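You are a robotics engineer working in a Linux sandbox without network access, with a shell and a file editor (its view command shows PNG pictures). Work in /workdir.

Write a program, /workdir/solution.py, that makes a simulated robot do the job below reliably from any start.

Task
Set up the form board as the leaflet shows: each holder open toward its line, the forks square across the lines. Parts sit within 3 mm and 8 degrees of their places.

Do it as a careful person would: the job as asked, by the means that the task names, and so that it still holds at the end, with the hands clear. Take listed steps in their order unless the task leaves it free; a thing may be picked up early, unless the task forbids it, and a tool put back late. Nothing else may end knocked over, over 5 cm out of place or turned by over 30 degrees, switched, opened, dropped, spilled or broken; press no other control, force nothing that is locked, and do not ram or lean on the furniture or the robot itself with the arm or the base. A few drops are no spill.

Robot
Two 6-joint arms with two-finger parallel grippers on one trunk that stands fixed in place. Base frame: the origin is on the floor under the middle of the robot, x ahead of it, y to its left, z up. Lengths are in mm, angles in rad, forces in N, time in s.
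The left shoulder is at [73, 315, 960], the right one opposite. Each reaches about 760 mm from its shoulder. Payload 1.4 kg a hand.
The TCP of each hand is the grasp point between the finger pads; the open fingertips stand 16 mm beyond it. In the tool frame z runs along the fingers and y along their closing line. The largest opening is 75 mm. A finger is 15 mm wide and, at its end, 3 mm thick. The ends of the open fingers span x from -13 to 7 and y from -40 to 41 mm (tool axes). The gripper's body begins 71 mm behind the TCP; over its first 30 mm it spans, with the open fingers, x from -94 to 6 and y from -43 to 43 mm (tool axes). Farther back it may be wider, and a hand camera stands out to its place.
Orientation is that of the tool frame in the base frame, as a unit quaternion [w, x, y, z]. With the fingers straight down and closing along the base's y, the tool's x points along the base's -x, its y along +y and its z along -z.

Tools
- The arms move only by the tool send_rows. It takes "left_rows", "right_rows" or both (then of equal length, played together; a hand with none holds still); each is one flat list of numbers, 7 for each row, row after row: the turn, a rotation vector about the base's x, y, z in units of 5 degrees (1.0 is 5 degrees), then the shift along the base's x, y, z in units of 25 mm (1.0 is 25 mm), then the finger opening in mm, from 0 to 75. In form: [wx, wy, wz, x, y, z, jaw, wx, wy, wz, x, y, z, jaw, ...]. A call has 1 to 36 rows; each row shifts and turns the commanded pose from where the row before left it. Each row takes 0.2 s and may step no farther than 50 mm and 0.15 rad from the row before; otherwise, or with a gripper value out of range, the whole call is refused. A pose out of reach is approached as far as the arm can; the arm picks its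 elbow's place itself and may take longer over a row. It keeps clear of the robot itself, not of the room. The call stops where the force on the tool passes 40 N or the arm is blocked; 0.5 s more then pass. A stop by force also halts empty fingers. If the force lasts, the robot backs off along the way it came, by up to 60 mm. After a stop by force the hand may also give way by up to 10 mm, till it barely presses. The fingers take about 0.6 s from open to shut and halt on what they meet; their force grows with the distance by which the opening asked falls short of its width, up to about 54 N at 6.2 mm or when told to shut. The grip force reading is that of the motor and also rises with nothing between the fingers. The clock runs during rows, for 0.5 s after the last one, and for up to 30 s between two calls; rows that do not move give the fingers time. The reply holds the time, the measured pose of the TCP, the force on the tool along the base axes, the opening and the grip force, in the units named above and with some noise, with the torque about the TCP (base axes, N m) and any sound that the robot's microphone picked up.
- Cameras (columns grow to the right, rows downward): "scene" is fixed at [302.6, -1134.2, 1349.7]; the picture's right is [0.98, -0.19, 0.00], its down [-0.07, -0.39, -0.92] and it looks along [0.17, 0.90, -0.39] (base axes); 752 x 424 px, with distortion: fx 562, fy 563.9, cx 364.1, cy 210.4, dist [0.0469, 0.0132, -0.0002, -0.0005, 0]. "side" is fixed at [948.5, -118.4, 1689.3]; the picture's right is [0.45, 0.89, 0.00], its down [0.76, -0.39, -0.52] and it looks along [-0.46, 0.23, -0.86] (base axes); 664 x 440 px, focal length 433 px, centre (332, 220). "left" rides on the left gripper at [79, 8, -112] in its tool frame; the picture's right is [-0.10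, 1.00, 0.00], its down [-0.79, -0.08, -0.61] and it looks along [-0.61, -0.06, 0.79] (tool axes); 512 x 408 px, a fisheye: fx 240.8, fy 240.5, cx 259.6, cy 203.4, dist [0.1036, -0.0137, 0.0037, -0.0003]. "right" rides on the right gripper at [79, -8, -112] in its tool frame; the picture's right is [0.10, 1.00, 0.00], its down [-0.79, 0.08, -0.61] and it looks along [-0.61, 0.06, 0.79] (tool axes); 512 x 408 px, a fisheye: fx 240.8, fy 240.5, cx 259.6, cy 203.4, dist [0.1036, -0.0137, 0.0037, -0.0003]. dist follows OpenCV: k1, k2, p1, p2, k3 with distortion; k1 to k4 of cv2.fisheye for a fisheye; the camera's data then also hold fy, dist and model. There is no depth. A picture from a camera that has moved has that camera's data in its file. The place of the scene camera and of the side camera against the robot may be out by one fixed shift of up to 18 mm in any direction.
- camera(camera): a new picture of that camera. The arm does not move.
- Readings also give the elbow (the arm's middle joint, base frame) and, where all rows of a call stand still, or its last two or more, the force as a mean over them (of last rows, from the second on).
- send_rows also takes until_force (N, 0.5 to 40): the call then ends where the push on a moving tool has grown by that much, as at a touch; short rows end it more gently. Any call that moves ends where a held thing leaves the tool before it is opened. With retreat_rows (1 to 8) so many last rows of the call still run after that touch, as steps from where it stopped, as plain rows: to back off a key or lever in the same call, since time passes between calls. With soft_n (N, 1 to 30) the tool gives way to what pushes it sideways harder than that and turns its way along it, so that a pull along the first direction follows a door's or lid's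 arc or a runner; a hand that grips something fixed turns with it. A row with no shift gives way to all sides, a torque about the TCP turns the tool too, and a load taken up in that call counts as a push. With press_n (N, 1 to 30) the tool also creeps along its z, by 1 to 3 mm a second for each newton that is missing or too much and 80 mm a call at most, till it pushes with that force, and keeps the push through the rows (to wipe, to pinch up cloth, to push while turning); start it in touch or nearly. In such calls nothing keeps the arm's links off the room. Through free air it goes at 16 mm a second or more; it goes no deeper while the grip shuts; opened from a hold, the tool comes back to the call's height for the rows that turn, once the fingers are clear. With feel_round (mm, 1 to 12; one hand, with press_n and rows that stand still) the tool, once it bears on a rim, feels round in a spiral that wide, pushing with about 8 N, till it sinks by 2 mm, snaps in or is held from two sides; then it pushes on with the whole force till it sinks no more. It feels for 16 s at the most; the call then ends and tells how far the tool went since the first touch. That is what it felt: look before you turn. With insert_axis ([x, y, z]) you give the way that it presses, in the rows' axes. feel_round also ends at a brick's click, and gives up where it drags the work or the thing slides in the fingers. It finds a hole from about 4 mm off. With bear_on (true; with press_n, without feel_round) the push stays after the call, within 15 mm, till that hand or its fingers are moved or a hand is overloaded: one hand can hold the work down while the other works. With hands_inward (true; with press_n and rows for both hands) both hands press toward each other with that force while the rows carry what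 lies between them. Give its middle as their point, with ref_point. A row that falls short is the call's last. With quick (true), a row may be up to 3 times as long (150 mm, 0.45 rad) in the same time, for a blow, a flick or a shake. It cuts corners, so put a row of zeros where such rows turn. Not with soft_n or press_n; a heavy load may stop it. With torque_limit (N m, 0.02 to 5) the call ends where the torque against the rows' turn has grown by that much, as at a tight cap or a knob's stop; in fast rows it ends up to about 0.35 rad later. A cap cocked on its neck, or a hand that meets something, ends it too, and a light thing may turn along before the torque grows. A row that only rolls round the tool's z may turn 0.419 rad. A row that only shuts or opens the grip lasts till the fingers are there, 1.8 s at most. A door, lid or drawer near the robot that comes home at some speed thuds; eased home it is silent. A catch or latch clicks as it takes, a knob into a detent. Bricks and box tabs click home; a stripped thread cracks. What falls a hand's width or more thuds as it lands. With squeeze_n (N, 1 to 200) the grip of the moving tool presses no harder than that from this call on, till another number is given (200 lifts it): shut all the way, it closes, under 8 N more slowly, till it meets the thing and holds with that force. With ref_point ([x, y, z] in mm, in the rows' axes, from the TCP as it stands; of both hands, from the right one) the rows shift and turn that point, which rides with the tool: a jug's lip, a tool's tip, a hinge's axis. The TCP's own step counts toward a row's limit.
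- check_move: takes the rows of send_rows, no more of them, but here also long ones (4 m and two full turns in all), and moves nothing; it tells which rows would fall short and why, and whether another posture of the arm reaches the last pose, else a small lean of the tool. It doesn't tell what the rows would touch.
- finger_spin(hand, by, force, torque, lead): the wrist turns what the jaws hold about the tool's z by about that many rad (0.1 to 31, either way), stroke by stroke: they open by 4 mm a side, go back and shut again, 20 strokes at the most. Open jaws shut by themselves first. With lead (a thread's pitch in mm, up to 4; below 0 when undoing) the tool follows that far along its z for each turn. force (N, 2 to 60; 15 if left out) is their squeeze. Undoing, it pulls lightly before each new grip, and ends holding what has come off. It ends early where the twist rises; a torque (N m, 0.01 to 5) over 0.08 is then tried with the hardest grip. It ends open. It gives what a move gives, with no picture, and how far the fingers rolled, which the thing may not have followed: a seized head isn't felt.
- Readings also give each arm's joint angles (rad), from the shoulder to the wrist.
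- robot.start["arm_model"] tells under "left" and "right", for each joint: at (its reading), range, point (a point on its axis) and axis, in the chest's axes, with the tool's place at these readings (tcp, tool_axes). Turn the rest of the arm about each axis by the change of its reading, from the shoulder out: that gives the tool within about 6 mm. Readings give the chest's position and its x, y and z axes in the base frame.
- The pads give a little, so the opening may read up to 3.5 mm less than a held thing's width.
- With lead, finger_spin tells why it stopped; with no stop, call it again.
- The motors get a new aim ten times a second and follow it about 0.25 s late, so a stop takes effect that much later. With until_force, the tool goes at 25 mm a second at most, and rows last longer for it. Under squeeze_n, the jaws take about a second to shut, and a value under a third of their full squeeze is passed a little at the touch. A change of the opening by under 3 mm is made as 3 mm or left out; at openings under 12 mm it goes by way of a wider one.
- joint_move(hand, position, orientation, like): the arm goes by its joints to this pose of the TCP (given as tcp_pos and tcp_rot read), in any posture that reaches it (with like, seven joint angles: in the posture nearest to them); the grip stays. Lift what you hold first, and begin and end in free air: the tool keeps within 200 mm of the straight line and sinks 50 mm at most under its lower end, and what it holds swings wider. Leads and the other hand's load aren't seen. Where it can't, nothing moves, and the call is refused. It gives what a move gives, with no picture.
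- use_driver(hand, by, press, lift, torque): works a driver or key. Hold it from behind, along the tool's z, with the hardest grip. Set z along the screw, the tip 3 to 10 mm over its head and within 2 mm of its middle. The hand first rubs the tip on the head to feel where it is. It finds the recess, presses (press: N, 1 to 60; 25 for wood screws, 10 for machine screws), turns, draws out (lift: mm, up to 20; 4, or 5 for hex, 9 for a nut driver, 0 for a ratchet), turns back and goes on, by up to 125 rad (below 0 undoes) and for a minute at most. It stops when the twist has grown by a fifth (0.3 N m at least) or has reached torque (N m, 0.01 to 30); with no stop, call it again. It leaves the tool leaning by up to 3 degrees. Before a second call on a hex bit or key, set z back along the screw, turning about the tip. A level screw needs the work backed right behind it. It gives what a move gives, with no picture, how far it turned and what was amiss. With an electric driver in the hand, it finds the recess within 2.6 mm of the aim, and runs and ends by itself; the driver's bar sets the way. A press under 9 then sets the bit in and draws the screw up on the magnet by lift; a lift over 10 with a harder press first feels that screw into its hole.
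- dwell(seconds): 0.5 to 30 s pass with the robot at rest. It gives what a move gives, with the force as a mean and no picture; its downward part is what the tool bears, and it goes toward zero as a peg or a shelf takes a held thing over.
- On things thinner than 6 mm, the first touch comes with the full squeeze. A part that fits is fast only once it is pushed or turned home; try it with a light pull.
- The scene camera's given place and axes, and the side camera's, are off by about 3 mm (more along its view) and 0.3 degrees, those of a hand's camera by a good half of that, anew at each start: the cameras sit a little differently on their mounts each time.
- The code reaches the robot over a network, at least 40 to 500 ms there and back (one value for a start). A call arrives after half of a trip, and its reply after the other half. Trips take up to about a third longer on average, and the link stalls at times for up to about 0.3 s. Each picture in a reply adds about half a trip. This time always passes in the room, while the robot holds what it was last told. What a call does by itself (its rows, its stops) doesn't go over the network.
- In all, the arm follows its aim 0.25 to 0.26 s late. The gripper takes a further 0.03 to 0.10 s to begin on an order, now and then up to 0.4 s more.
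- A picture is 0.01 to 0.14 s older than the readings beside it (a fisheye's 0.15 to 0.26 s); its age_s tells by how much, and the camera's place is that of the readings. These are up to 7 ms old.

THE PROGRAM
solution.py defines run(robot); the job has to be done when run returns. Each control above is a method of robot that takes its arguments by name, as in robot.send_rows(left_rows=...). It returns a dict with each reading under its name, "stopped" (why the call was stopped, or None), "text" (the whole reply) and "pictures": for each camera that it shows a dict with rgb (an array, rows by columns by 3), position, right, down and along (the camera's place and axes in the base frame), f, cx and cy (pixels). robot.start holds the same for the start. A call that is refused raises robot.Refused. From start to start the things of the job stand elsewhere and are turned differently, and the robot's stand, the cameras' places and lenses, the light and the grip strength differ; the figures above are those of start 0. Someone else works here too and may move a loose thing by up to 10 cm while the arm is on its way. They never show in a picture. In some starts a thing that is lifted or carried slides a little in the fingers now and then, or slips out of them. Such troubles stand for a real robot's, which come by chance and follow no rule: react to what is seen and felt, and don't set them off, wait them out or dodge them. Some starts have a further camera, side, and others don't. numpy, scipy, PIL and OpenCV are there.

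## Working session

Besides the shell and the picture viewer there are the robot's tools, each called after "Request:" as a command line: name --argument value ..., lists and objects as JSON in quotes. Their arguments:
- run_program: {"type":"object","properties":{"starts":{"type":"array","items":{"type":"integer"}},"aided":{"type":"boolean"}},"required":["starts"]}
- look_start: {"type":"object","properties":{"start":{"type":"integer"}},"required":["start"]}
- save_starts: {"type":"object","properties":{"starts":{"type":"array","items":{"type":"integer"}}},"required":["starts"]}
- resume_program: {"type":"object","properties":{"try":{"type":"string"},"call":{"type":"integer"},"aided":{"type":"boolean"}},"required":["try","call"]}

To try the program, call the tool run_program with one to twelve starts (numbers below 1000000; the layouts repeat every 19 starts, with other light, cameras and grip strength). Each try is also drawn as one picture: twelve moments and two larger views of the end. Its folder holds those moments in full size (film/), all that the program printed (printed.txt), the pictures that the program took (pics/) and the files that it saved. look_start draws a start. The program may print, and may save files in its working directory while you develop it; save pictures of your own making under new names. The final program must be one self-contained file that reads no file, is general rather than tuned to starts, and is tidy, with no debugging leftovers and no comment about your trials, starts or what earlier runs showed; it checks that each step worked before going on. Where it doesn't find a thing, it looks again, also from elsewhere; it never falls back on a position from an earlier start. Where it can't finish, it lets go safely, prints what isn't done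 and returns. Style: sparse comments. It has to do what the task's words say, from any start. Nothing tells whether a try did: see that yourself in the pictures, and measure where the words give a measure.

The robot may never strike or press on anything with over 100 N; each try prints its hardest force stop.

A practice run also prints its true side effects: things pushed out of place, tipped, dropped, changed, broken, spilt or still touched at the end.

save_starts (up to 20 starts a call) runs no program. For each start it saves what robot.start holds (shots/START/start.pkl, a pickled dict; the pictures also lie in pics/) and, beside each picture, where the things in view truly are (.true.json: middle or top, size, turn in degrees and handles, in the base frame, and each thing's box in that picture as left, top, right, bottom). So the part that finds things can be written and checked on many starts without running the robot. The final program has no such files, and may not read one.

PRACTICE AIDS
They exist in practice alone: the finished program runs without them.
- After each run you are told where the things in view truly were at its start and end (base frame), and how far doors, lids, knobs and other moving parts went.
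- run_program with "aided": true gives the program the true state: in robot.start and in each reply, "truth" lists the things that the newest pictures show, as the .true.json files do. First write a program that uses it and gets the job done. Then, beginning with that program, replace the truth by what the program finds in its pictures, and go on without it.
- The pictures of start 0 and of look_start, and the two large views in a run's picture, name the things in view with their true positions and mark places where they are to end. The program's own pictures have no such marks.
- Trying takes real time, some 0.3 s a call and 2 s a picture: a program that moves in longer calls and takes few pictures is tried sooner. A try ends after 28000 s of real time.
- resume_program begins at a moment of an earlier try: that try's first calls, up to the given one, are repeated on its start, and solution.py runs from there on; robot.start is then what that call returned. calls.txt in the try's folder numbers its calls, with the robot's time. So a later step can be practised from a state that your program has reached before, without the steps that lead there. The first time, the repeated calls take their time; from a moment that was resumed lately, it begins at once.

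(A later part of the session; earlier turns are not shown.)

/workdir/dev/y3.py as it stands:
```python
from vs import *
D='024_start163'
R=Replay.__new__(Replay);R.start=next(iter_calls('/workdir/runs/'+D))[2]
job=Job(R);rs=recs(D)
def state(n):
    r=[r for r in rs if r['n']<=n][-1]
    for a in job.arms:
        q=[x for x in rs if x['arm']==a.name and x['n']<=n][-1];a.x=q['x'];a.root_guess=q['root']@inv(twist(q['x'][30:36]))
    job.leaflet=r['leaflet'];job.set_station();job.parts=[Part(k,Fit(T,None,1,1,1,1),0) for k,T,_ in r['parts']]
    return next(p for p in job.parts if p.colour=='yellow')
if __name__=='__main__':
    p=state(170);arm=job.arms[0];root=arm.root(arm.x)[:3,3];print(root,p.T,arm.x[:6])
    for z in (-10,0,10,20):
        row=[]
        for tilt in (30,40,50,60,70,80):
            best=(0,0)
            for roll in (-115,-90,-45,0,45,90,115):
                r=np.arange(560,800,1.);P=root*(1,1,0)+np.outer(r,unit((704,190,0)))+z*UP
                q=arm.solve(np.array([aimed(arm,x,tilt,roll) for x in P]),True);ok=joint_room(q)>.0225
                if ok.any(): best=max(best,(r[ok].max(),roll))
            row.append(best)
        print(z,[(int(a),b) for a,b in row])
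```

```bash
cd /workdir && cat src/70_planning.py
```

```text
# ---------------------------------------------------------------- grasps and moves

Grasps = collections.namedtuple("Grasps", "tools widths costs")
Hold = collections.namedtuple("Hold", "arm part H")
Step = collections.namedtuple("Step", "cost part arm grasp pick opening target")
PAD_MIDDLE = np.array([1.0, 0, 6])
PAD = np.array([(x, 0, z) for z in np.arange(-11, 15.0, 2) for x in np.arange(5.5, -3 - 0.71 * (15.5 - z), -2)])
ACROSS = {"y": np.eye(3), "x": rot(UP * PI / 2), "z": rot((PI / 2, 0, 0))}
# the line on which the fingers close, the width there, where the pads' middle may be, a cost, the least area borne,
# and how far short of that place the pads stay
Grip = collections.namedtuple("Grip", "across width pad_places cost bearing short", defaults=[0, 40, 0])
GRIPS = {"holder": [Grip("y", 35.6, ((-9, 0, 9), [0], (12, 16))), Grip("x", 45.6, ([0], (-9, 0, 9), (7, 12)), 0.7),
                    Grip("z", 23.3, ((0, 8, 15), (-13, 13), [12]), 1.2), Grip("z", 29.3, ([-20], (-11, 11), [15]), 1.5)],
         "nest": [Grip("y", 24, ([0], [0], (12, 17, 22)))],
         "post": [Grip("y", 13, ([0], [0], (16, 24, 32, 40)), short=2)],
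         "fork": [Grip("y", 13.6, ((-5, 0, 5), [0], (7, 10, 12))), Grip("x", 26.4, ([0], (-4, 0, 4), (4, 8)), 1.5),
                  Grip("x", 22, ([0], (-3, 0, 3), (26, 34, 42)), 2, 25), Grip("x", 29, ([0], [0], [56]), 5, 0)]}
# per kind: which way of the part points down when it lies still, and about how many more moves it then needs
RESTS = {"holder": [((0, 0, -1), 1), ((0, 0.67, -0.74), 1), ((0, -0.67, -0.74), 1),
                    ((-1, 0, 0), 2), ((0, 1, 0), 2), ((0, -1, 0), 2)],
         "nest": [((1, 0, 0), 2)], "post": [((1, 0, 0), 2)], "fork": [((0, 1, 0.05), 3), ((1, 0, -0.1), 2)]}


@functools.cache
def grasps_of(model):
    """Tool poses in the part's frame at which both pads bear on it."""
    found = []
    for across, width, points, extra, bearing, short in GRIPS[model.kind]:
        flips = (0, PI) if model.symmetry == 1 else (0,)
        for p, flip, pitch in itertools.product(itertools.product(*points), flips, np.arange(48) * PI / 24):
            G = pose(ACROSS[across] @ rot(UP * flip) @ rot((0, pitch, 0)) @ FINGERS_DOWN, p) @ shift(-PAD_MIDDLE - short * UP)
            x, y, z = carry(inv(G), model.points).T
            behind_finger = (np.abs(y) > width / 2 + 1) & (z < 17.5) & (x < 8.5) & (x > -5 - np.minimum(15.5 - z, 60))
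            if z.min() < -56 or (behind_finger.any() and model is not POST):
                continue
            pads = [carry(G, PAD + (0, s * (width / 2 - 0.8), 0)) for s in (1, -1)]
            borne = min((distance(model.solids, P) < 0) @ np.where(PAD[:, 2] > 0, 4, 1.5) for P in pads)
            if borne >= bearing:
                found.append((G, width, extra + 50 / max(borne, 25) + 2 * behind_finger.any()))
    return Grasps(*map(np.array, zip(*found)))


@functools.cache
def rests_of(model):
    facets = ConvexHull(model.hull).equations
    best = [facets[(facets[:, :3] @ unit(down)).argmax()] for down, _ in RESTS[model.kind]]
    return [(pose(align(f[:3], -UP), -f[3] * UP), moves) for f, (_, moves) in zip(best, RESTS[model.kind])]


def spins(model, T):
    """The poses that are the same as T for this part."""
    if model.symmetry == 0 and abs(T[2, 2]) < 0.99:
        T = T @ turn(UP * np.arctan2(T[2, 1], T[2, 0]))
    return T @ turn(UP * np.linspace(0, 2 * PI, model.symmetry or 24, endpoint=False)[:, None])


def way_up(tool):
    """The steepest direction in which the open fingers can leave a part."""
    return unit(UP - tool[..., 2:3, 1] * tool[..., :3, 1])


def span(model, tools):
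    """How far apart the fingers must be to pass the part."""
    return 2 * np.abs(carry(inv(tools), model.hull)[..., 1]).max(-1)


def free_slide(P, heading, ground):
    """How far a part with points P can slide that way on level ground, up to 110 mm."""
    lengths = np.arange(3, 116, 3.0)
    slid = P + lengths[:, None, None] * heading
    free = (ground.top(slid) - slid[..., 2]).max(1) < 3
    free &= np.abs(ground.top(slid.mean(1)) - ground.top(P.mean(0))) < 2
    return 3.0 * (np.logical_and.accumulate(free).sum() - 1)


def pressing_spot(P, heading, outward):
    """Where to press a part so that it slides that way, and the friction at which it would tip instead.
    If its top is a ridge, the fingertip reaches over it."""
    top, foot = (P[np.abs(P[:, 2] - z) < 1.2] for z in (P[:, 2].max(), P[:, 2].min()))
    rims = [ConvexHull(np.vstack([Q[:, :2] + d for d in 0.1 * np.eye(3, 2)])).equations for Q in (top, foot)]
    spots = top.mean(0) + np.mgrid[-24:25:1.5, -24:25:1.5, 0:1].reshape(3, -1).T
    depths = -(spots[:, :2] @ rims[0][:, :2].T + rims[0][:, 2]).max(1)
    if depths.max() < 3:
        section = P[np.abs((P - P.mean(0) + 8 * heading) @ np.cross(UP, outward)) < 3]
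        return section[section[:, 2].argmax()] + 11 * outward - 6 * UP, 0.5
    spots = spots[depths >= min(depths.max(), 8)]
    ahead = rims[1][rims[1][:, :2] @ heading[:2] > 0]
    lever = (-(spots[:, :2] @ ahead[:, :2].T + ahead[:, 2] + 6) / (ahead[:, :2] @ heading[:2])).min(1)
    best = (lever - np.abs((spots - foot.mean(0)) @ np.cross(UP, heading))).argmax()
    return spots[best], lever[best] / np.ptp(P[:, 2])


class Planner(Lookout):
    def strain(self, arm, tools, spans, ground, picking, lenient=False):
        """How awkward each tool pose is (inf if it can't be used), and the opening to use there."""
        cost, opening = np.full(len(tools), np.inf), np.zeros(len(tools))
        least = 1.5 if lenient or (self.hold and not picking) else 3
        k = np.flatnonzero((tools[:, 2, 2] < -0.3) & (np.abs(tools[:, 2, 1]) < 0.8))
        for bad_arm, bad in self.failed_poses:
            if bad_arm is arm:
                k = k[norm(untwist(inv(bad) @ tools[k]) * np.repeat([1 / 0.2, 1 / 12], 3)) > 1] if len(k) else k
        if len(k):
            q = arm.solve(shift(way_up(tools[k]) * np.array([0, 35, 75])[:, None, None]) @ tools[k], rough=True)
            slack = joint_room(q)
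            ok = slack[:2].min(0) > 0.015 * least
            k, q, slack = k[ok], q[0, ok], slack[:, ok]
        if not len(k):
            return cost, opening
        T = tools[k]
        links = arm.links(q)[1][:, 5:]
        room = np.min([ground.room(carry(T, BODY_POINTS)).min(1) - 3, ground.link_room(links).min(1), arm.own_room(q)], axis=0)
        base = (0.7 * ramp(slack[:2].min(0), 0.3, 0.045) + 0.5 * (slack[2] < 0.03) + 0.04 * np.maximum(12 - room, 0) ** 2
                + 0.6 * angle(T[:, :3, 2], -UP) ** 2 + 1.5 * T[:, 2, 1] ** 2)
        k, T, base = k[room >= least], T[room >= least], base[room >= least]

        def finger_room(jaw):
            aside = np.sign(FINGERS[:, 1:2]) * (jaw[:, None, None] / 2 * T[:, None, :3, 1])
            return ground.room(carry(T, FINGERS) + aside + 3 * UP).min(1, initial=99)

        shut = finger_room(spans[k])
        for gap, extra in ((22, 0), (11, 0.8)) if picking else ((12, 0), (7, 0.5)):
            jaw = np.minimum(spans[k] + gap, 75)
            room = np.minimum(shut, finger_room(jaw))
            value = np.where(room >= least, base + extra + 0.07 * np.maximum(8 - room, 0) ** 2, np.inf)
            opening[k] = np.where(value < cost[k], jaw, opening[k])
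            cost[k] = np.minimum(value, cost[k])
        return cost, opening

    def options(self, arm, model, T, grasps, ground, picking, askew=0):
        """For each grasp on the part at T: its cost, the tool's pose and the opening. Askew, the fingers straighten the part."""
        tools = spins(model, T)[:, None] @ grasps
        if askew:
            ways = np.c_[np.cos(np.arange(12) * PI / 6), np.zeros(12), np.sin(np.arange(12) * PI / 6)]
            skews = shift(PAD_MIDDLE) @ turn(askew * ways) @ shift(-PAD_MIDDLE)
            tools = (tools @ skews[:, None, None]).reshape(-1, len(grasps), 4, 4)
        spans = np.broadcast_to(span(model, grasps) * (1 + 0.7 * askew), tools.shape[:2])
        found = self.strain(arm, tools.reshape(-1, 4, 4), spans.ravel(), ground, picking)
        cost, opening = (x.reshape(spans.shape) for x in found)
        best = cost.argmin(0), np.arange(len(grasps))
        return cost[best], tools[best], opening[best]

    def is_free(self, model, T, ground, gap=3):
        P = carry(T, model.few_points)
        return ground.room(P + (np.maximum(P[:, 2:], self.station.top(P)[:, None] + gap + 1) - P[:, 2:]) * UP).min() >= gap

    def waysides(self, part, ground, count):
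        """Poses in which the part could wait, each with a cost and about how many more moves it then needs."""
        model, found = part.model, []
        if len(model.pins) == 1:
            holes = SPARE_HOLES + [p[:2] for p in NEST_PLACES + POST_PLACES + FORK_PLACES] + HOLDER_HOLES
            seats = [place_pose((*h, yaw)) for h in holes for yaw in range(0, 180, 30 if model.symmetry else 180)]
        else:
            seats = [place_pose((x, y, yaw + more)) for x, y, yaw in HOLDER_PLACES.values() for more in (0, 180)]
        found = [(T, 0.0 if norm(T[:2, 3] - SPARE_HOLES).min() < 1 else 0.4, 1)
                 for T in seats if self.is_free(model, T, ground, 6)]
        wanted, rests = len(found) + count, rests_of(model)
        for _ in range(30 * count):
            rest, moves = rests[self.random.integers(len(rests))]
            T = turn(UP * self.random.uniform(0, 2 * PI)) @ rest
            at = self.random.uniform((-170, -470, 0), (90, 470, 0))
            at[2] = self.station.top(at)
            T = shift(at - carry(T, model.centre) * (1, 1, 0)) @ T
            P = carry(T, model.few_points)
            feet = P[P[:, 2] < at[2] + 3]
            level = np.abs(self.station.top(at + 1.3 * (P - at)) - at[2]).max() < 0.5
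            level &= TABLE - 1 < at[2] < (-10 if model is NEST else 1)
            if level and HOLES.query(feet[:, :2])[0].min() > 11 and self.is_free(model, T, ground, 12):
                found.append((T, 1.5 if T[2, 2] > 0.99 else 0.8, moves))
            if len(found) == wanted:
                break
        return found

    def picks(self, part, ground, hold=None):
        """Per arm: the grasps that can be had now, with their costs, tool poses and openings."""
        if hold:
            return {hold.arm: (inv(hold.H)[None], np.zeros(1), [None], [None])}
        grasps, found = grasps_of(part.model), {}
        for askew in (0, 0.2, 0.35, 0.5):
            for arm in self.arms:
                cost, tools, openings = self.options(arm, part.model, part.T, grasps.tools, ground, True, askew)
                k = np.flatnonzero(np.isfinite(cost))
                if len(k):
                    found[arm] = grasps.tools[k], (cost + grasps.costs)[k] + 10 * askew, tools[k], openings[k]
            if sum(len(x[1]) for x in found.values()) > 2 * (askew > 0):
                break
        return found

    def best_step(self, part, picks, target, ground):
        steps = [Step(np.inf, part, *[None] * 5)]
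        for arm, (grasps, costs, tools, openings) in picks.items():
            total = costs + self.options(arm, part.model, target, grasps, ground, False)[0]
            k = total.argmin()
            steps.append(Step(total[k], part, arm, grasps[k], tools[k], openings[k], target))
        return min(steps, key=lambda s: s.cost)

    def some(self, costs, count):
        """Indices of a few cheap entries, not all alike."""
        order = np.argsort(costs + self.random.uniform(0, 2.5, len(costs)))[:count]
        return order[np.isfinite(costs[order])]

    def relay(self, part, goal, picks, ground, count):
        """The best first step by way of a wayside."""
        model, grasps, lasts = part.model, grasps_of(part.model), {}
        few = 60 if model.symmetry else 14
        picks = {arm: tuple(np.asarray(x)[k] for x in pick) for arm, pick in picks.items() for k in [self.some(pick[1], few)]}
        for arm in self.arms:
            costs = self.options(arm, model, goal, grasps.tools, ground, False)[0] + grasps.costs
            k = self.some(costs, 2 * few)
            if len(k):
                lasts[arm] = grasps.tools[k], costs[k]
        best = Step(np.inf, part, *[None] * 5)
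        for T, extra, moves in self.waysides(part, ground, count) if lasts else []:
            if part.T is not None and np.all(np.less(model.apart(T, part.T), (15, 0.3))):
                continue
            step = self.best_step(part, picks, T, ground)
            if step.cost + extra + 3 < best.cost:
                rest = min((costs + self.options(arm, model, T, tools, ground, True)[0]).min()
                           for arm, (tools, costs) in lasts.items())
                far = min(arm.distance(T[:3, 3]) for arm in lasts)
                total = step.cost + extra + 3 + min(rest, 8 + 6 * moves + abs(far - 380) / 60)
                best = min(best, step._replace(cost=total), key=lambda s: s.cost)
        return best

    def plan(self, parts, goal, hold=None):
        """The next step towards having one of the parts at the goal, or None."""
        steps, picks = [], {}
        for part in parts:
            ground = self.ground(part)
            if self.is_free(part.model, goal, ground, 1.5):
                picks[part] = self.picks(part, ground, hold)
                steps.append(self.best_step(part, picks[part], goal, ground))
        easiest = sorted((p for p in picks if picks[p]),
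                         key=lambda p: min(x[1].min() for x in picks[p].values()) + 2 * p.failures)
        for part, count, good in [(p, 50, 5) for p in easiest[:1]] + [(p, 250, 17) for p in easiest[:2]]:
            if min(s.cost for s in steps) > good + 2 * part.relays:
                step = self.relay(part, goal, picks[part], self.ground(part), count)
                steps.append(step._replace(cost=step.cost + 2 * part.relays))
        return min((s for s in steps if np.isfinite(s.cost)), key=lambda s: s.cost + 2 * s.part.failures, default=None)

    def graspable(self, part):
        """Whether a part could be gripped if no other were near; only squarely if it is far off or has been missed."""
        far, grasps = min(arm.distance(part.centre) for arm in self.arms) > 676, grasps_of(part.model).tools
        return any(np.isfinite(self.options(arm, part.model, part.T, grasps, self.station, True, askew)[0]).any()
                   for askew in ((0,) if far or part.failures else (0, 0.2)) for arm in self.arms)

    def plan_drag(self, part):
        """An arm and the tool poses with which a fingertip on a far part's top draws it nearer, or None."""
        ground, P = self.ground(part), carry(part.T, part.model.points)
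        arm = min(self.arms, key=lambda a: a.distance(part.centre))
        root, slides = arm.root(arm.x)[:3, 3], []
        outward = unit((part.centre - root) * (1, 1, 0))
        for heading in rot(UP * rad(np.arange(-90, 90, 4.0))[:, None]) @ -outward:
            way = heading * min(free_slide(P, heading, ground), heading @ (root - part.centre))
            before, after = (max(arm.distance(part.centre + d), 520) for d in (0, way))
            if after < before - 6:
                spot, steadiness = pressing_spot(P, heading, outward)
                slides.append(((before - after) * np.clip(steadiness, 0.5, 1) ** 2, spot, way))
        tilt, roll = np.mgrid[0:1.2:0.08, -1.8:1.9:0.15].reshape(2, -1, 1)
        R = rot(tilt * (0, -1, 0)) @ rot(UP * roll) @ FINGERS_DOWN
        leanings = pose(R, np.zeros(3)) @ shift(-FINGERS[(R[:, 2] @ FINGERS.T).argmin(1)])
        for _, spot, way in sorted(slides, key=lambda s: -s[0]):
            spots = np.linspace(spot, spot + way, int(norm(way) / 14) + 2)
            tools = pose(rot(UP * np.arctan2(*(spots - root)[:, 1::-1].T)[:, None]), spots)[:, None] @ leanings
            pressed = shift(-4 * UP) @ tools.reshape(-1, 4, 4)
            costs = self.strain(arm, pressed, np.zeros(len(pressed)), ground, False, True)[0]
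            costs = costs.reshape(len(spots), -1).max(0) + 6 * np.abs(R[:, 2, 0])
            if np.isfinite(costs).any():
                return arm, tools[:, costs.argmin()]
```

```bash
cd /workdir && cat src/80_handling.py src/90_job.py
```

```text
# ---------------------------------------------------------------- the part in the fingers

def straightened(model, H, grasp):
    """A part's pose in the hand once the fingers have shut on it."""
    H = model.nearest(H, inv(grasp))
    H = moved_about(H, model.centre, np.r_[rotvec(align(H[:3, :3] @ grasp[:3, 1], (0, 1, 0))), 0, 0, 0])
    return shift((0, -carry(H, grasp[:3, 3])[1], 0)) @ H


# when a held part is looked at: how freely its pose follows the picture, and how much better a slid pose must match
LOOKS = {"gripped": (1.0, 0.25), "carried": (0.3, 0.2), "missed": (1.0, 0.04)}


def fit_in_hand(patch, H, freedom, resting, random):
    """A held part's pose if it has stayed near H and if it has slid, and how much better the second matches."""
    model, view = patch.model, patch.view
    tool, y = view.tool, np.array([0, 1.0, 0])
    sight = unit((carry(H, model.centre) - view.mount[:3, 3]) * (1, 0, 1))

    def spread(askew, *ways):
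        return np.diag(np.square([askew, 1e-3, askew, 0.1, 0.8, 0.1])) + sum(np.outer(w, w) for w in ways)

    def shifts(along, across):
        return np.r_[0, 0, 0, along * sight], np.r_[0, 0, 0, across * np.cross(sight, y)]

    def change(poses, start, covariance):
        moves = carry(poses, model.centre) - carry(start, model.centre)
        steps = np.concatenate([rotvec(poses[..., :3, :3] @ start[:3, :3].T), moves], -1)
        return steps @ np.linalg.inv(np.linalg.cholesky(covariance)).T

    def refined(start, covariance):
        def pulls(T):
            tip = carry(T, -PIN_LENGTH * UP)
            rows = np.linalg.solve(np.linalg.cholesky(covariance), np.kron(np.eye(2), tool[:3, :3].T))
            touch = resting * np.r_[np.cross(tip - carry(T, model.centre), UP), UP, -0.7 - tip[2]]
            return np.vstack([np.c_[rows, -change(inv(tool) @ T, start, covariance)], touch])
        return inv(tool) @ polish([patch], tool @ start, np.diag(np.repeat([0.1, 5.0], 3) ** 2), pulls)[0]

    def best(seeds, covariance, steps, counts):
        def score(poses, coarse=0):
            return match([patch], tool @ poses, coarse) - 0.03 * np.log1p(norm(change(poses, H, covariance)) ** 2 / 2)
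        found, values = climb(score, seeds, model.centre, np.array(steps), random, counts, 2)
        return found[0], values[0]

    pivot = np.r_[y, np.cross(y, carry(H, model.centre) - PAD_MIDDLE)]
    sink = np.r_[0, 0, 0, tool[2, :3] * (1, 0, 1)]
    flips = H @ model.lookalikes
    flips = flips[np.abs(flips[:, 1, :3] @ H[1, :3]) > 0.9] if model.symmetry else flips
    slides = random.normal(size=(500, 3)) * random.uniform(0, 2, (500, 1)) * (0.3, 4, 1)
    slides = slides @ np.array([np.r_[y, 0, 0, 0], sink, np.r_[0, 0, 0, np.cross(y, sink[3:])]])
    slides = moved_about(H, carry(inv(H), PAD_MIDDLE), slides)
    slid, gain = best(np.concatenate([flips, slides]), spread(0.02, 0.1 * pivot, 3 * sink, *shifts(0.8, 1.5)),
                      (0.015, 0.08, 0.015, 1.5, 0.6, 1.5), (40, 20, 10, 5, 3, 2, 2))
    gain -= best(np.tile(H, (4, 1, 1)), spread(0.015, 0.015 * pivot, *shifts(0.8, 1)),
                 (0.015, 0.015, 0.015, 0.7, 0.8, 0.7), (4, 4, 3, 2, 2))[1]
    stayed = refined(H, spread(0.015, 0.015 * pivot, *shifts(0.8, 1.5)) * freedom ** 2)
    return stayed, refined(slid, spread(0.04, 0.04 * pivot, *shifts(1.0, 2))), gain


# ---------------------------------------------------------------- picking and placing

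class Dropped(Exception):
    pass


# a try at a hole: how far aside along the camera's view, then the heights and radii of the circles on the way down
NARROW, WIDE = ((17, 9, 3, -4), (1, 3, 3, 0.5)), ((17, 8, 4, 0, -4, -4), (0, 2, 4, 6, 3, 0))
TRIES = [(0, NARROW), (0, WIDE), (4, NARROW), (-4, NARROW), (8, WIDE), (-8, WIDE)]


class Handler(Planner):
    def above(self, arm, tool, way, jaw):
        """The lowest posture on the way up from a tool pose that is in free air."""
        q = arm.solve(shift(way * np.arange(25, 116, 10.0)[:, None]) @ tool)
        q = q[np.logical_and.accumulate(joint_room(q) > 0.005)]
        if not len(q):
            return arm.solve(tool)
        return q[np.minimum(self.room(arm, q, self.ground(), jaw, self.load(arm), arm.partner.home), 14).argmax()]

    def rise(self, arm, way):
        q = self.above(arm, arm.tool, way, arm.width)
        if np.isfinite(q).all():
            arm.glide(arm.links(q)[0])

    def opening_at(self, arm, tool, width, ground, picking):
        """The opening to use at a tool pose, or None if there is no room there or on the way down to it."""
        cost, opening = self.strain(arm, tool[None], np.array([width]), ground, picking, True)
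        way = shift(way_up(tool) * np.arange(10, 61, 10.0)[:, None]) @ tool
        if np.isfinite(cost[0]) and ground.room(carry(way, np.vstack([finger_points(opening[0]), BODY_POINTS]))).min() > 0:
            return opening[0]
        self.failed_poses.append((arm, tool))
        self.log('no room at tool pose', cost)  #dev

    def check_hold(self):
        if self.hold.arm.width < 4:
            raise Dropped

    def look_at_hold(self, when, resting=False):
        """Measures how the part lies in the fingers; resting, its pin stands on the board."""
        self.check_hold()
        arm, part, H = self.hold
        model, view = part.model, self.picture(arm)
        self.read_views([view])
        patch = Patch(view, carry(view.tool @ H, model.centre), model.reach + 20, part.colour, self.things())
        freedom, margin = LOOKS[when]
        stayed, slid, gain = fit_in_hand(patch, H, freedom, resting, self.random)
        self.hold = Hold(arm, part, slid if gain > margin else stayed)
        self.log_hold(view, patch, H, when, slid, gain)  #dev
        view.evidence.cover(view, model, view.tool @ self.hold.H)
        if view.sure:
            self.review(view)

    def fetch(self, step):
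        """Grips the part and lifts it; nothing is held afterwards if the step has to be planned anew."""
        arm, part, model, planned = step.arm, step.part, step.part.model, step.part.T
        if not self.go(arm, self.above(arm, step.pick, way_up(step.pick), step.opening), step.opening):
            self.log('no way to the pick')  #dev
            return self.failed_poses.append((arm, step.pick))
        self.look(arm)
        if part not in self.parts:
            return
        self.refit(part, search=part.fit.lead < CLEAR_LEAD)
        self.log_part('before pick', part)  #dev
        if np.any(np.greater(model.apart(part.T, planned), (10, 0.3))) or part not in self.loose():
            return
        tool = model.nearest(part.T, planned) @ inv(planned) @ step.pick
        opening = self.opening_at(arm, tool, span(model, inv(part.T) @ tool), self.ground(part), True)
        if opening is None:
            return
        way = way_up(tool)
        arm.glide(shift(way * max(way @ (arm.tool - tool)[:3, 3] - 10, 10)) @ tool, tool, jaw=opening, speed=70)
        arm.settle(tool, PAD_MIDDLE, 1.2, 2)
        H = straightened(model, inv(arm.tool) @ part.T, step.grasp)
        self.log('at grasp', untwist(inv(tool) @ arm.tool) * np.repeat([57.3, 1], 3), 'opening %.0f' % opening)  #dev
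        arm.grip(0)
        grasps = grasps_of(model)
        width = grasps.widths[norm((grasps.tools - step.grasp).reshape(-1, 16)).argmin()]
        self.log('gripped', arm.width, 'of', width)  #dev
        if not width - 5 < arm.width < width + {POST: 7, HOLDER: 0.4}.get(model, 2.5):
            part.failures += 1
            self.failed_poses.append((arm, tool))
            return self.release(arm, part, opening, False)
        self.hold, part.T = Hold(arm, part, H), None
        self.look_at_hold("gripped")
        self.rise(arm, UP)
        self.check_hold()

    def drag(self, part):
        """Draws a part that is too far off to be gripped well; False if there is no way to."""
        arm, tools = self.plan_drag(part) or (None, None)
        self.log('=== DRAG', part.colour, part.centre, arm and (tools[-1] - tools[0])[:3, 3], arm and tools[0, :3].ravel())  #dev
        part.drags += 1
        if arm is None or not self.go(arm, self.above(arm, tools[0], UP, 0), 0):
            return False
        arm.glide(shift(UP * 5) @ tools[0], speed=50)
        arm.settle(shift(UP * 5) @ tools[0], 15 * UP, 1.5, 2)
        arm.stroke(tools, 4.0)
        way = (carry(arm.tool, 15 * UP) - carry(tools[0], 15 * UP)) * (1, 1, 0)
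        self.log('dragged', way, arm.force)  #dev
        part.T, part.since, part.failures = shift(0.9 * way) @ part.T, next(self.numbers), 0
        self.rise(arm, UP)
        self.inspect([part])
        return True

    def release(self, arm, part, opening, seated):
        """Opens the fingers, takes them off the part and looks at it."""
        arm.grip(opening)
        if arm.width < opening - 4:
            arm.grip(opening + 4)
        self.hold, part.since = None, next(self.numbers)
        self.rise(arm, way_up(arm.tool))
        self.look(arm)
        if part in self.parts:
            self.refit(part)
            self.log_part('released', part)  #dev
            if not seated or hole_of(part.model, part.T) is None or part.fit.value < 0.1:
                self.inspect([part])

    def tool_for(self, target):
        """The nearest tool pose that has the held part at the target."""
        arm, part, H = self.hold
        return part.model.nearest(target, arm.tool @ H) @ inv(H)

    def height(self):
        return (self.hold.arm.tool @ self.hold.H)[2, 3]

    def insert(self, target):
        """Lowers the pins into their holes in small circles, and tries again where they meet the board."""
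        arm = self.hold.arm
        for aside, (heights, radii) in TRIES:
            first = self.tool_for(target)
            tool = shift(aside * unit((first[:3, :3] @ arm.given_mount[:3, 2]) * (1, 1, 0))) @ first
            way = shift(UP * np.array(heights)[:, None]) @ tool
            arm.glide(shift(UP * max(self.height() - PIN_LENGTH - 12, 2)) @ way[0], way[0], speed=60)
            arm.settle(way[0], carry(self.hold.H, -PIN_LENGTH * UP), 1.5, 2)
            self.log('over', carry(arm.tool @ self.hold.H, -PIN_LENGTH * UP) - target[:3, 3])  #dev
            arm.wiggle(way, radii)
            self.log('down', carry(arm.tool @ self.hold.H, np.zeros(3)) - target[:3, 3], arm.force)  #dev
            if 3 < self.height() < 10.5:
                arm.wiggle(shift(-UP * np.array([[4], [10], [12], [4]])) @ first, (0, 3, 3, 0))
                self.log('pushed', carry(arm.tool @ self.hold.H, np.zeros(3)) - target[:3, 3], arm.force)  #dev
            self.check_hold()
            if self.height() > 4.5:
                self.look_at_hold("missed", resting=self.height() > 10.5)
            if self.height() < 6:
                return True
            arm.glide(shift(UP * (PIN_LENGTH + 8 - self.height())) @ arm.tool, speed=40, free=False)
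            if angle(self.tool_for(target)[:3, 2], first[:3, 2]) > 0.12:
                return None
        return False

    def set_down(self, target):
        """Puts the held part at the target. True: done; None: to be planned anew; False: the pins would not go in."""
        arm, part, H = self.hold
        model, seat = part.model, hole_of(part.model, target) is not None
        cost, tools, _ = self.options(arm, model, target, inv(H)[None], self.ground(), False)
        if not np.isfinite(cost[0]) or not self.go(arm, self.above(arm, tools[0], UP, arm.width), 0):
            self.log('no way to the place', cost)  #dev
            return self.failed_poses.extend((arm, T @ inv(H)) for T in (spins(model, target) if model.symmetry else tools @ H))
        self.look_at_hold("carried")
        tool = self.tool_for(target)
        opening = self.opening_at(arm, tool, span(model, inv(self.hold.H)), self.ground(), False)
        if opening is None or not self.is_free(model, target, self.ground(), 1.5) or angle(tool[:3, 2], tools[0, :3, 2]) > 0.25:
            return None
        if seat:
            done = self.insert(target)
            if not done:
                self.rise(arm, UP)
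                return done
        else:
            arm.glide(shift(UP * 15) @ tool, shift(UP * 5) @ tool, speed=60)
            arm.glide(shift(-UP * 2.5) @ tool, speed=25, free=False)
        self.check_hold()
        part.T = target
        self.release(arm, part, opening, seat)
        return True

    def anywhere(self):
        """A pose in which the held part just touches free ground, however it is turned."""
        arm, part, H = self.hold
        T = arm.links(self.postures(arm, 900))[0] @ H
        P = carry(T, part.model.few_points)
        T = shift(-UP * (P[..., 2] - self.station.top(P)).min(1)[:, None]) @ T
        T = T[(np.abs(T[:, :3, 3]) < (120, 470, 70)).all(1) & ((self.station.top(T[:, :3, 3]) < -10) | (part.model is not NEST))]
        cost = self.strain(arm, T @ inv(H), np.full(len(T), span(part.model, inv(H))), self.ground(), False)[0]
        room = self.ground().room(T[:, None, :3, 3] * (1, 1, 0) + 40 * SIGHTS[::8] * (1, 1, 0) + 12 * UP).min(1, initial=9)
        order = np.argsort(cost - 0.3 * room)
        return next((T[k] for k in order if np.isfinite(cost[k]) and self.is_free(part.model, T[k], self.ground(), 12)), None)

    def deliver(self, target, goal):
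        """Gets the held part out of the hand: at the target, else on its way to the goal, else anywhere."""
        part = self.hold.part
        for attempt in range(9):
            if attempt or target is None:
                step = self.plan([part], goal, self.hold) if attempt < 5 and goal is not None else None
                target = step.target if step else self.anywhere()
                self.log('replanned', None if target is None else target[:3, 3], step and step.cost)  #dev
            done = None if target is None else self.set_down(target)
            if done:
                part.relays += target is not goal
                return
            if done is False:
                part.failures += 1
                goal = None
        self.let_go()

    def let_go(self):
        """Lowers the held part onto what is below it and opens the fingers."""
        arm, part, H = self.hold
        P = carry(arm.tool, np.vstack([self.load(arm), finger_points(arm.width), BODY_POINTS]))
        arm.glide(shift(-UP * np.clip((P[:, 2] - self.ground().top(P)).min(), 0, 250)) @ arm.tool, speed=50, free=False)
        part.T = arm.tool @ H
        self.release(arm, part, arm.width + 14, False)


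# ---------------------------------------------------------------- the job

class Job(Handler):
    def open_places(self):
        return [(colour, T) for colour, T in PLACES if not any(sits(p, colour, T) for p in self.parts)]

    def clearing(self, spots, keep):
        """A step that takes a loose part away from the spots."""
        def gap(T):
            return norm((T[:3, 3] - spots)[:, :2]).min()

        for part in sorted((p for p in self.loose() if p not in keep and gap(p.T) < 110), key=lambda p: gap(p.T))[:3]:
            ground = self.ground(part)
            picks = self.picks(part, ground)
            steps = [step._replace(cost=step.cost + extra + moves) for T, extra, moves in self.waysides(part, ground, 60)
                     if gap(T) > 120 for step in [self.best_step(part, picks, T, ground)] if np.isfinite(step.cost)]
            if steps:
                return min(steps, key=lambda s: s.cost)

    def advance(self, colour, goal):
        """Makes one move towards filling a place; False if none is found."""
        if not self.loose(colour):
            self.search(colour)
            return bool(self.loose(colour))
        self.inspect([p for p in self.loose(colour) if p.fit.views < 2])
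        parts = self.loose(colour)
        if not parts:
            return True
        if not any(self.graspable(p) for p in parts) and any(p.drags < 10 and self.drag(p) for p in parts):
            return True
        step = self.plan(parts, goal)
        if step is None:
            hemmed = [p.centre for p in parts if self.picks(p, self.station)]
            if not any(self.is_free(p.model, goal, self.ground(p), 1.5) for p in parts):
                step = self.clearing([goal[:3, 3]], [])
            elif hemmed:
                step = self.clearing([goal[:3, 3]] + hemmed, parts)
            goal = None
        self.log_step(colour, goal, step)  #dev
        if step is None:
            self.failed_poses = []
            self.inspect(parts)
            return False
        self.fetch(step)
        if self.hold:
            self.deliver(step.target, goal)
        return True

    def recover(self, goal):
        """Gets back into free air after a stop or a drop."""
        if self.hold and self.hold.arm.width < 4:
            self.forget(self.hold.part, self.hold.arm.tool[:3, 3], next(self.numbers))
            self.hold = None
        for arm in self.arms:
            if not arm.parked:
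                self.rise(arm, UP)
                if not self.hold:
                    self.look(arm)
        if self.hold:
            self.look_at_hold("missed")
            self.deliver(None, goal)

    def guarded(self, action, *arguments, goal=None):
        """Does something; after a stop or a drop it recovers and returns None."""
        for attempt in range(6):
            try:
                return self.recover(goal if attempt == 1 else None) if attempt else action(*arguments)
            except (Stopped, Dropped, np.linalg.LinAlgError) as trouble:
                self.log('TROUBLE', attempt, repr(trouble))  #dev
                reason = trouble
        raise Unfinished(f"the arm did not get free: {reason}")

    def fill(self, colour, goal):
        idle, self.failed_poses = 0, []
        for _ in range(14):
            if idle >= 2 or any(sits(p, colour, goal) for p in self.parts):
                break
            idle += self.guarded(self.advance, colour, goal, goal=goal) is False

    def work(self):
        self.find_board()
        self.guarded(self.survey, self.bench_points(), 1.1, 6)
        self.take_stock()
        self.log_stock()  #dev
        for colour in STOCK:
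            if self.missing(colour) > 0:
                self.guarded(self.search, colour)
        self.guarded(self.inspect, [p for p in self.parts if p.fit.lead < CLEAR_LEAD])
        for _ in range(3):
            for colour, goal in sorted(self.open_places(), key=lambda p: (list(STOCK).index(p[0]), -p[1][0, 3])):
                self.fill(colour, goal)
            self.guarded(self.inspect, [p for p in self.parts if BOARD.distance(p.centre * (1, 1, 0)) <= 0])
            self.log_stock()  #dev
            if not self.open_places():
                break

    def stow(self):
        if self.hold:
            self.let_go()
        for arm in self.busiest_first():
            self.park(arm)

    def finish(self):
        for _ in range(3):
            self.guarded(self.stow)


def run(robot):
    job = Job(robot)
    for stage in (job.work, job.finish):
        try:
            stage()
        except Exception as reason:
            job.log(__import__('traceback').format_exc())  #dev
            print("Stopped early:", repr(reason))
    for colour, T in job.open_places():
        print(f"Not done: the {colour} {MODELS[colour].kind} at ({T[0, 3]:.0f}, {T[1, 3]:.0f}) on the board")
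```

```bash
cd /workdir && cat build.py dev/y2.py dev/y4.py dev/ev.sh; ls runs | tail -20
```

```text
import glob,sys,re
src='\n\n'.join(open(f).read().strip('\n')+'\n' for f in sorted(glob.glob('/workdir/src/*.py')))
src=re.sub(r'\n{4,}','\n\n\n',src)
dev=open('/workdir/dev/harness.py').read()
open('/workdir/dev/sol.py','w').write(src+dev)
final=''.join(l for l in src.splitlines(True) if not l.rstrip().endswith('#dev'))
open('/workdir/dev/final.py','w').write(final)
if sys.argv[1:]==['final']:
    open('/workdir/solution.py','w').write(final)
elif len(sys.argv)>1:
    open('/workdir/solution.py','w').write(src+dev+''.join('\n'+open(f).read() for f in sys.argv[1:] if f!='dev'))
_op=Job.open_places
Job.open_places=lambda s:[p for p in _op(s) if p[0]=='yellow']
import sys,y3,pickle
from y3 import *
D,a,b=sys.argv[1],int(sys.argv[2]),int(sys.argv[3])
y3.rs=recs(D);f=open('/workdir/runs/'+D+'/calls.pkl','rb');n=0
state(a);arm=job.arms[0];st=next(iter_calls('/workdir/runs/'+D))[2];B=true_board(st)
j2=Job.__new__(Job)
while True:
    try: name,kw,r=pickle.load(f)
    except EOFError: break
    if a<=n<=b and name=='send_rows' and 'right_rows' in kw:
        arm.read(r);arm.aim=arm.q
        t=[t for t in (r.get('truth') or []) if t['name'].startswith('conn') and t['centre'][0]-B[0]>150]
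        print(n,len(kw['right_rows'])//7,carry(arm.tool,15*UP).round(1),np.array(r['right_contact_force']),[(np.array(x['centre'])-B,x['tilt'],x['yaw']) for x in t],'q',(arm.q[1:4]*1e3).round())
    n+=1
#!/bin/bash
# notable events of a batch
for d in /workdir/runs/$1_*; do echo "## $(basename $d) layout $(( ${d##*start} % 19 )) steps $(grep -c '===' $d/log.txt)"; grep -E "DRAG|BARRED|ASTRAY|NO STEP|TROUBLE|no way|no room|replanned|SLID|missed|pushed|CLEAR|VERDICT|Error|stock [0-9]+ \{'" $d/log.txt | sed -E 's/ +/ /g' | cut -c1-${3:-150} | head -${2:-14}; done
026_start163
027_start163
028_start171
028_start172
028_start174
028_start176
028_start178
028_start182
029_start201
029_start202
029_start203
029_start204
029_start205
029_start206
030_start207
030_start208
030_start209
030_start211
030_start213
030_start220
```

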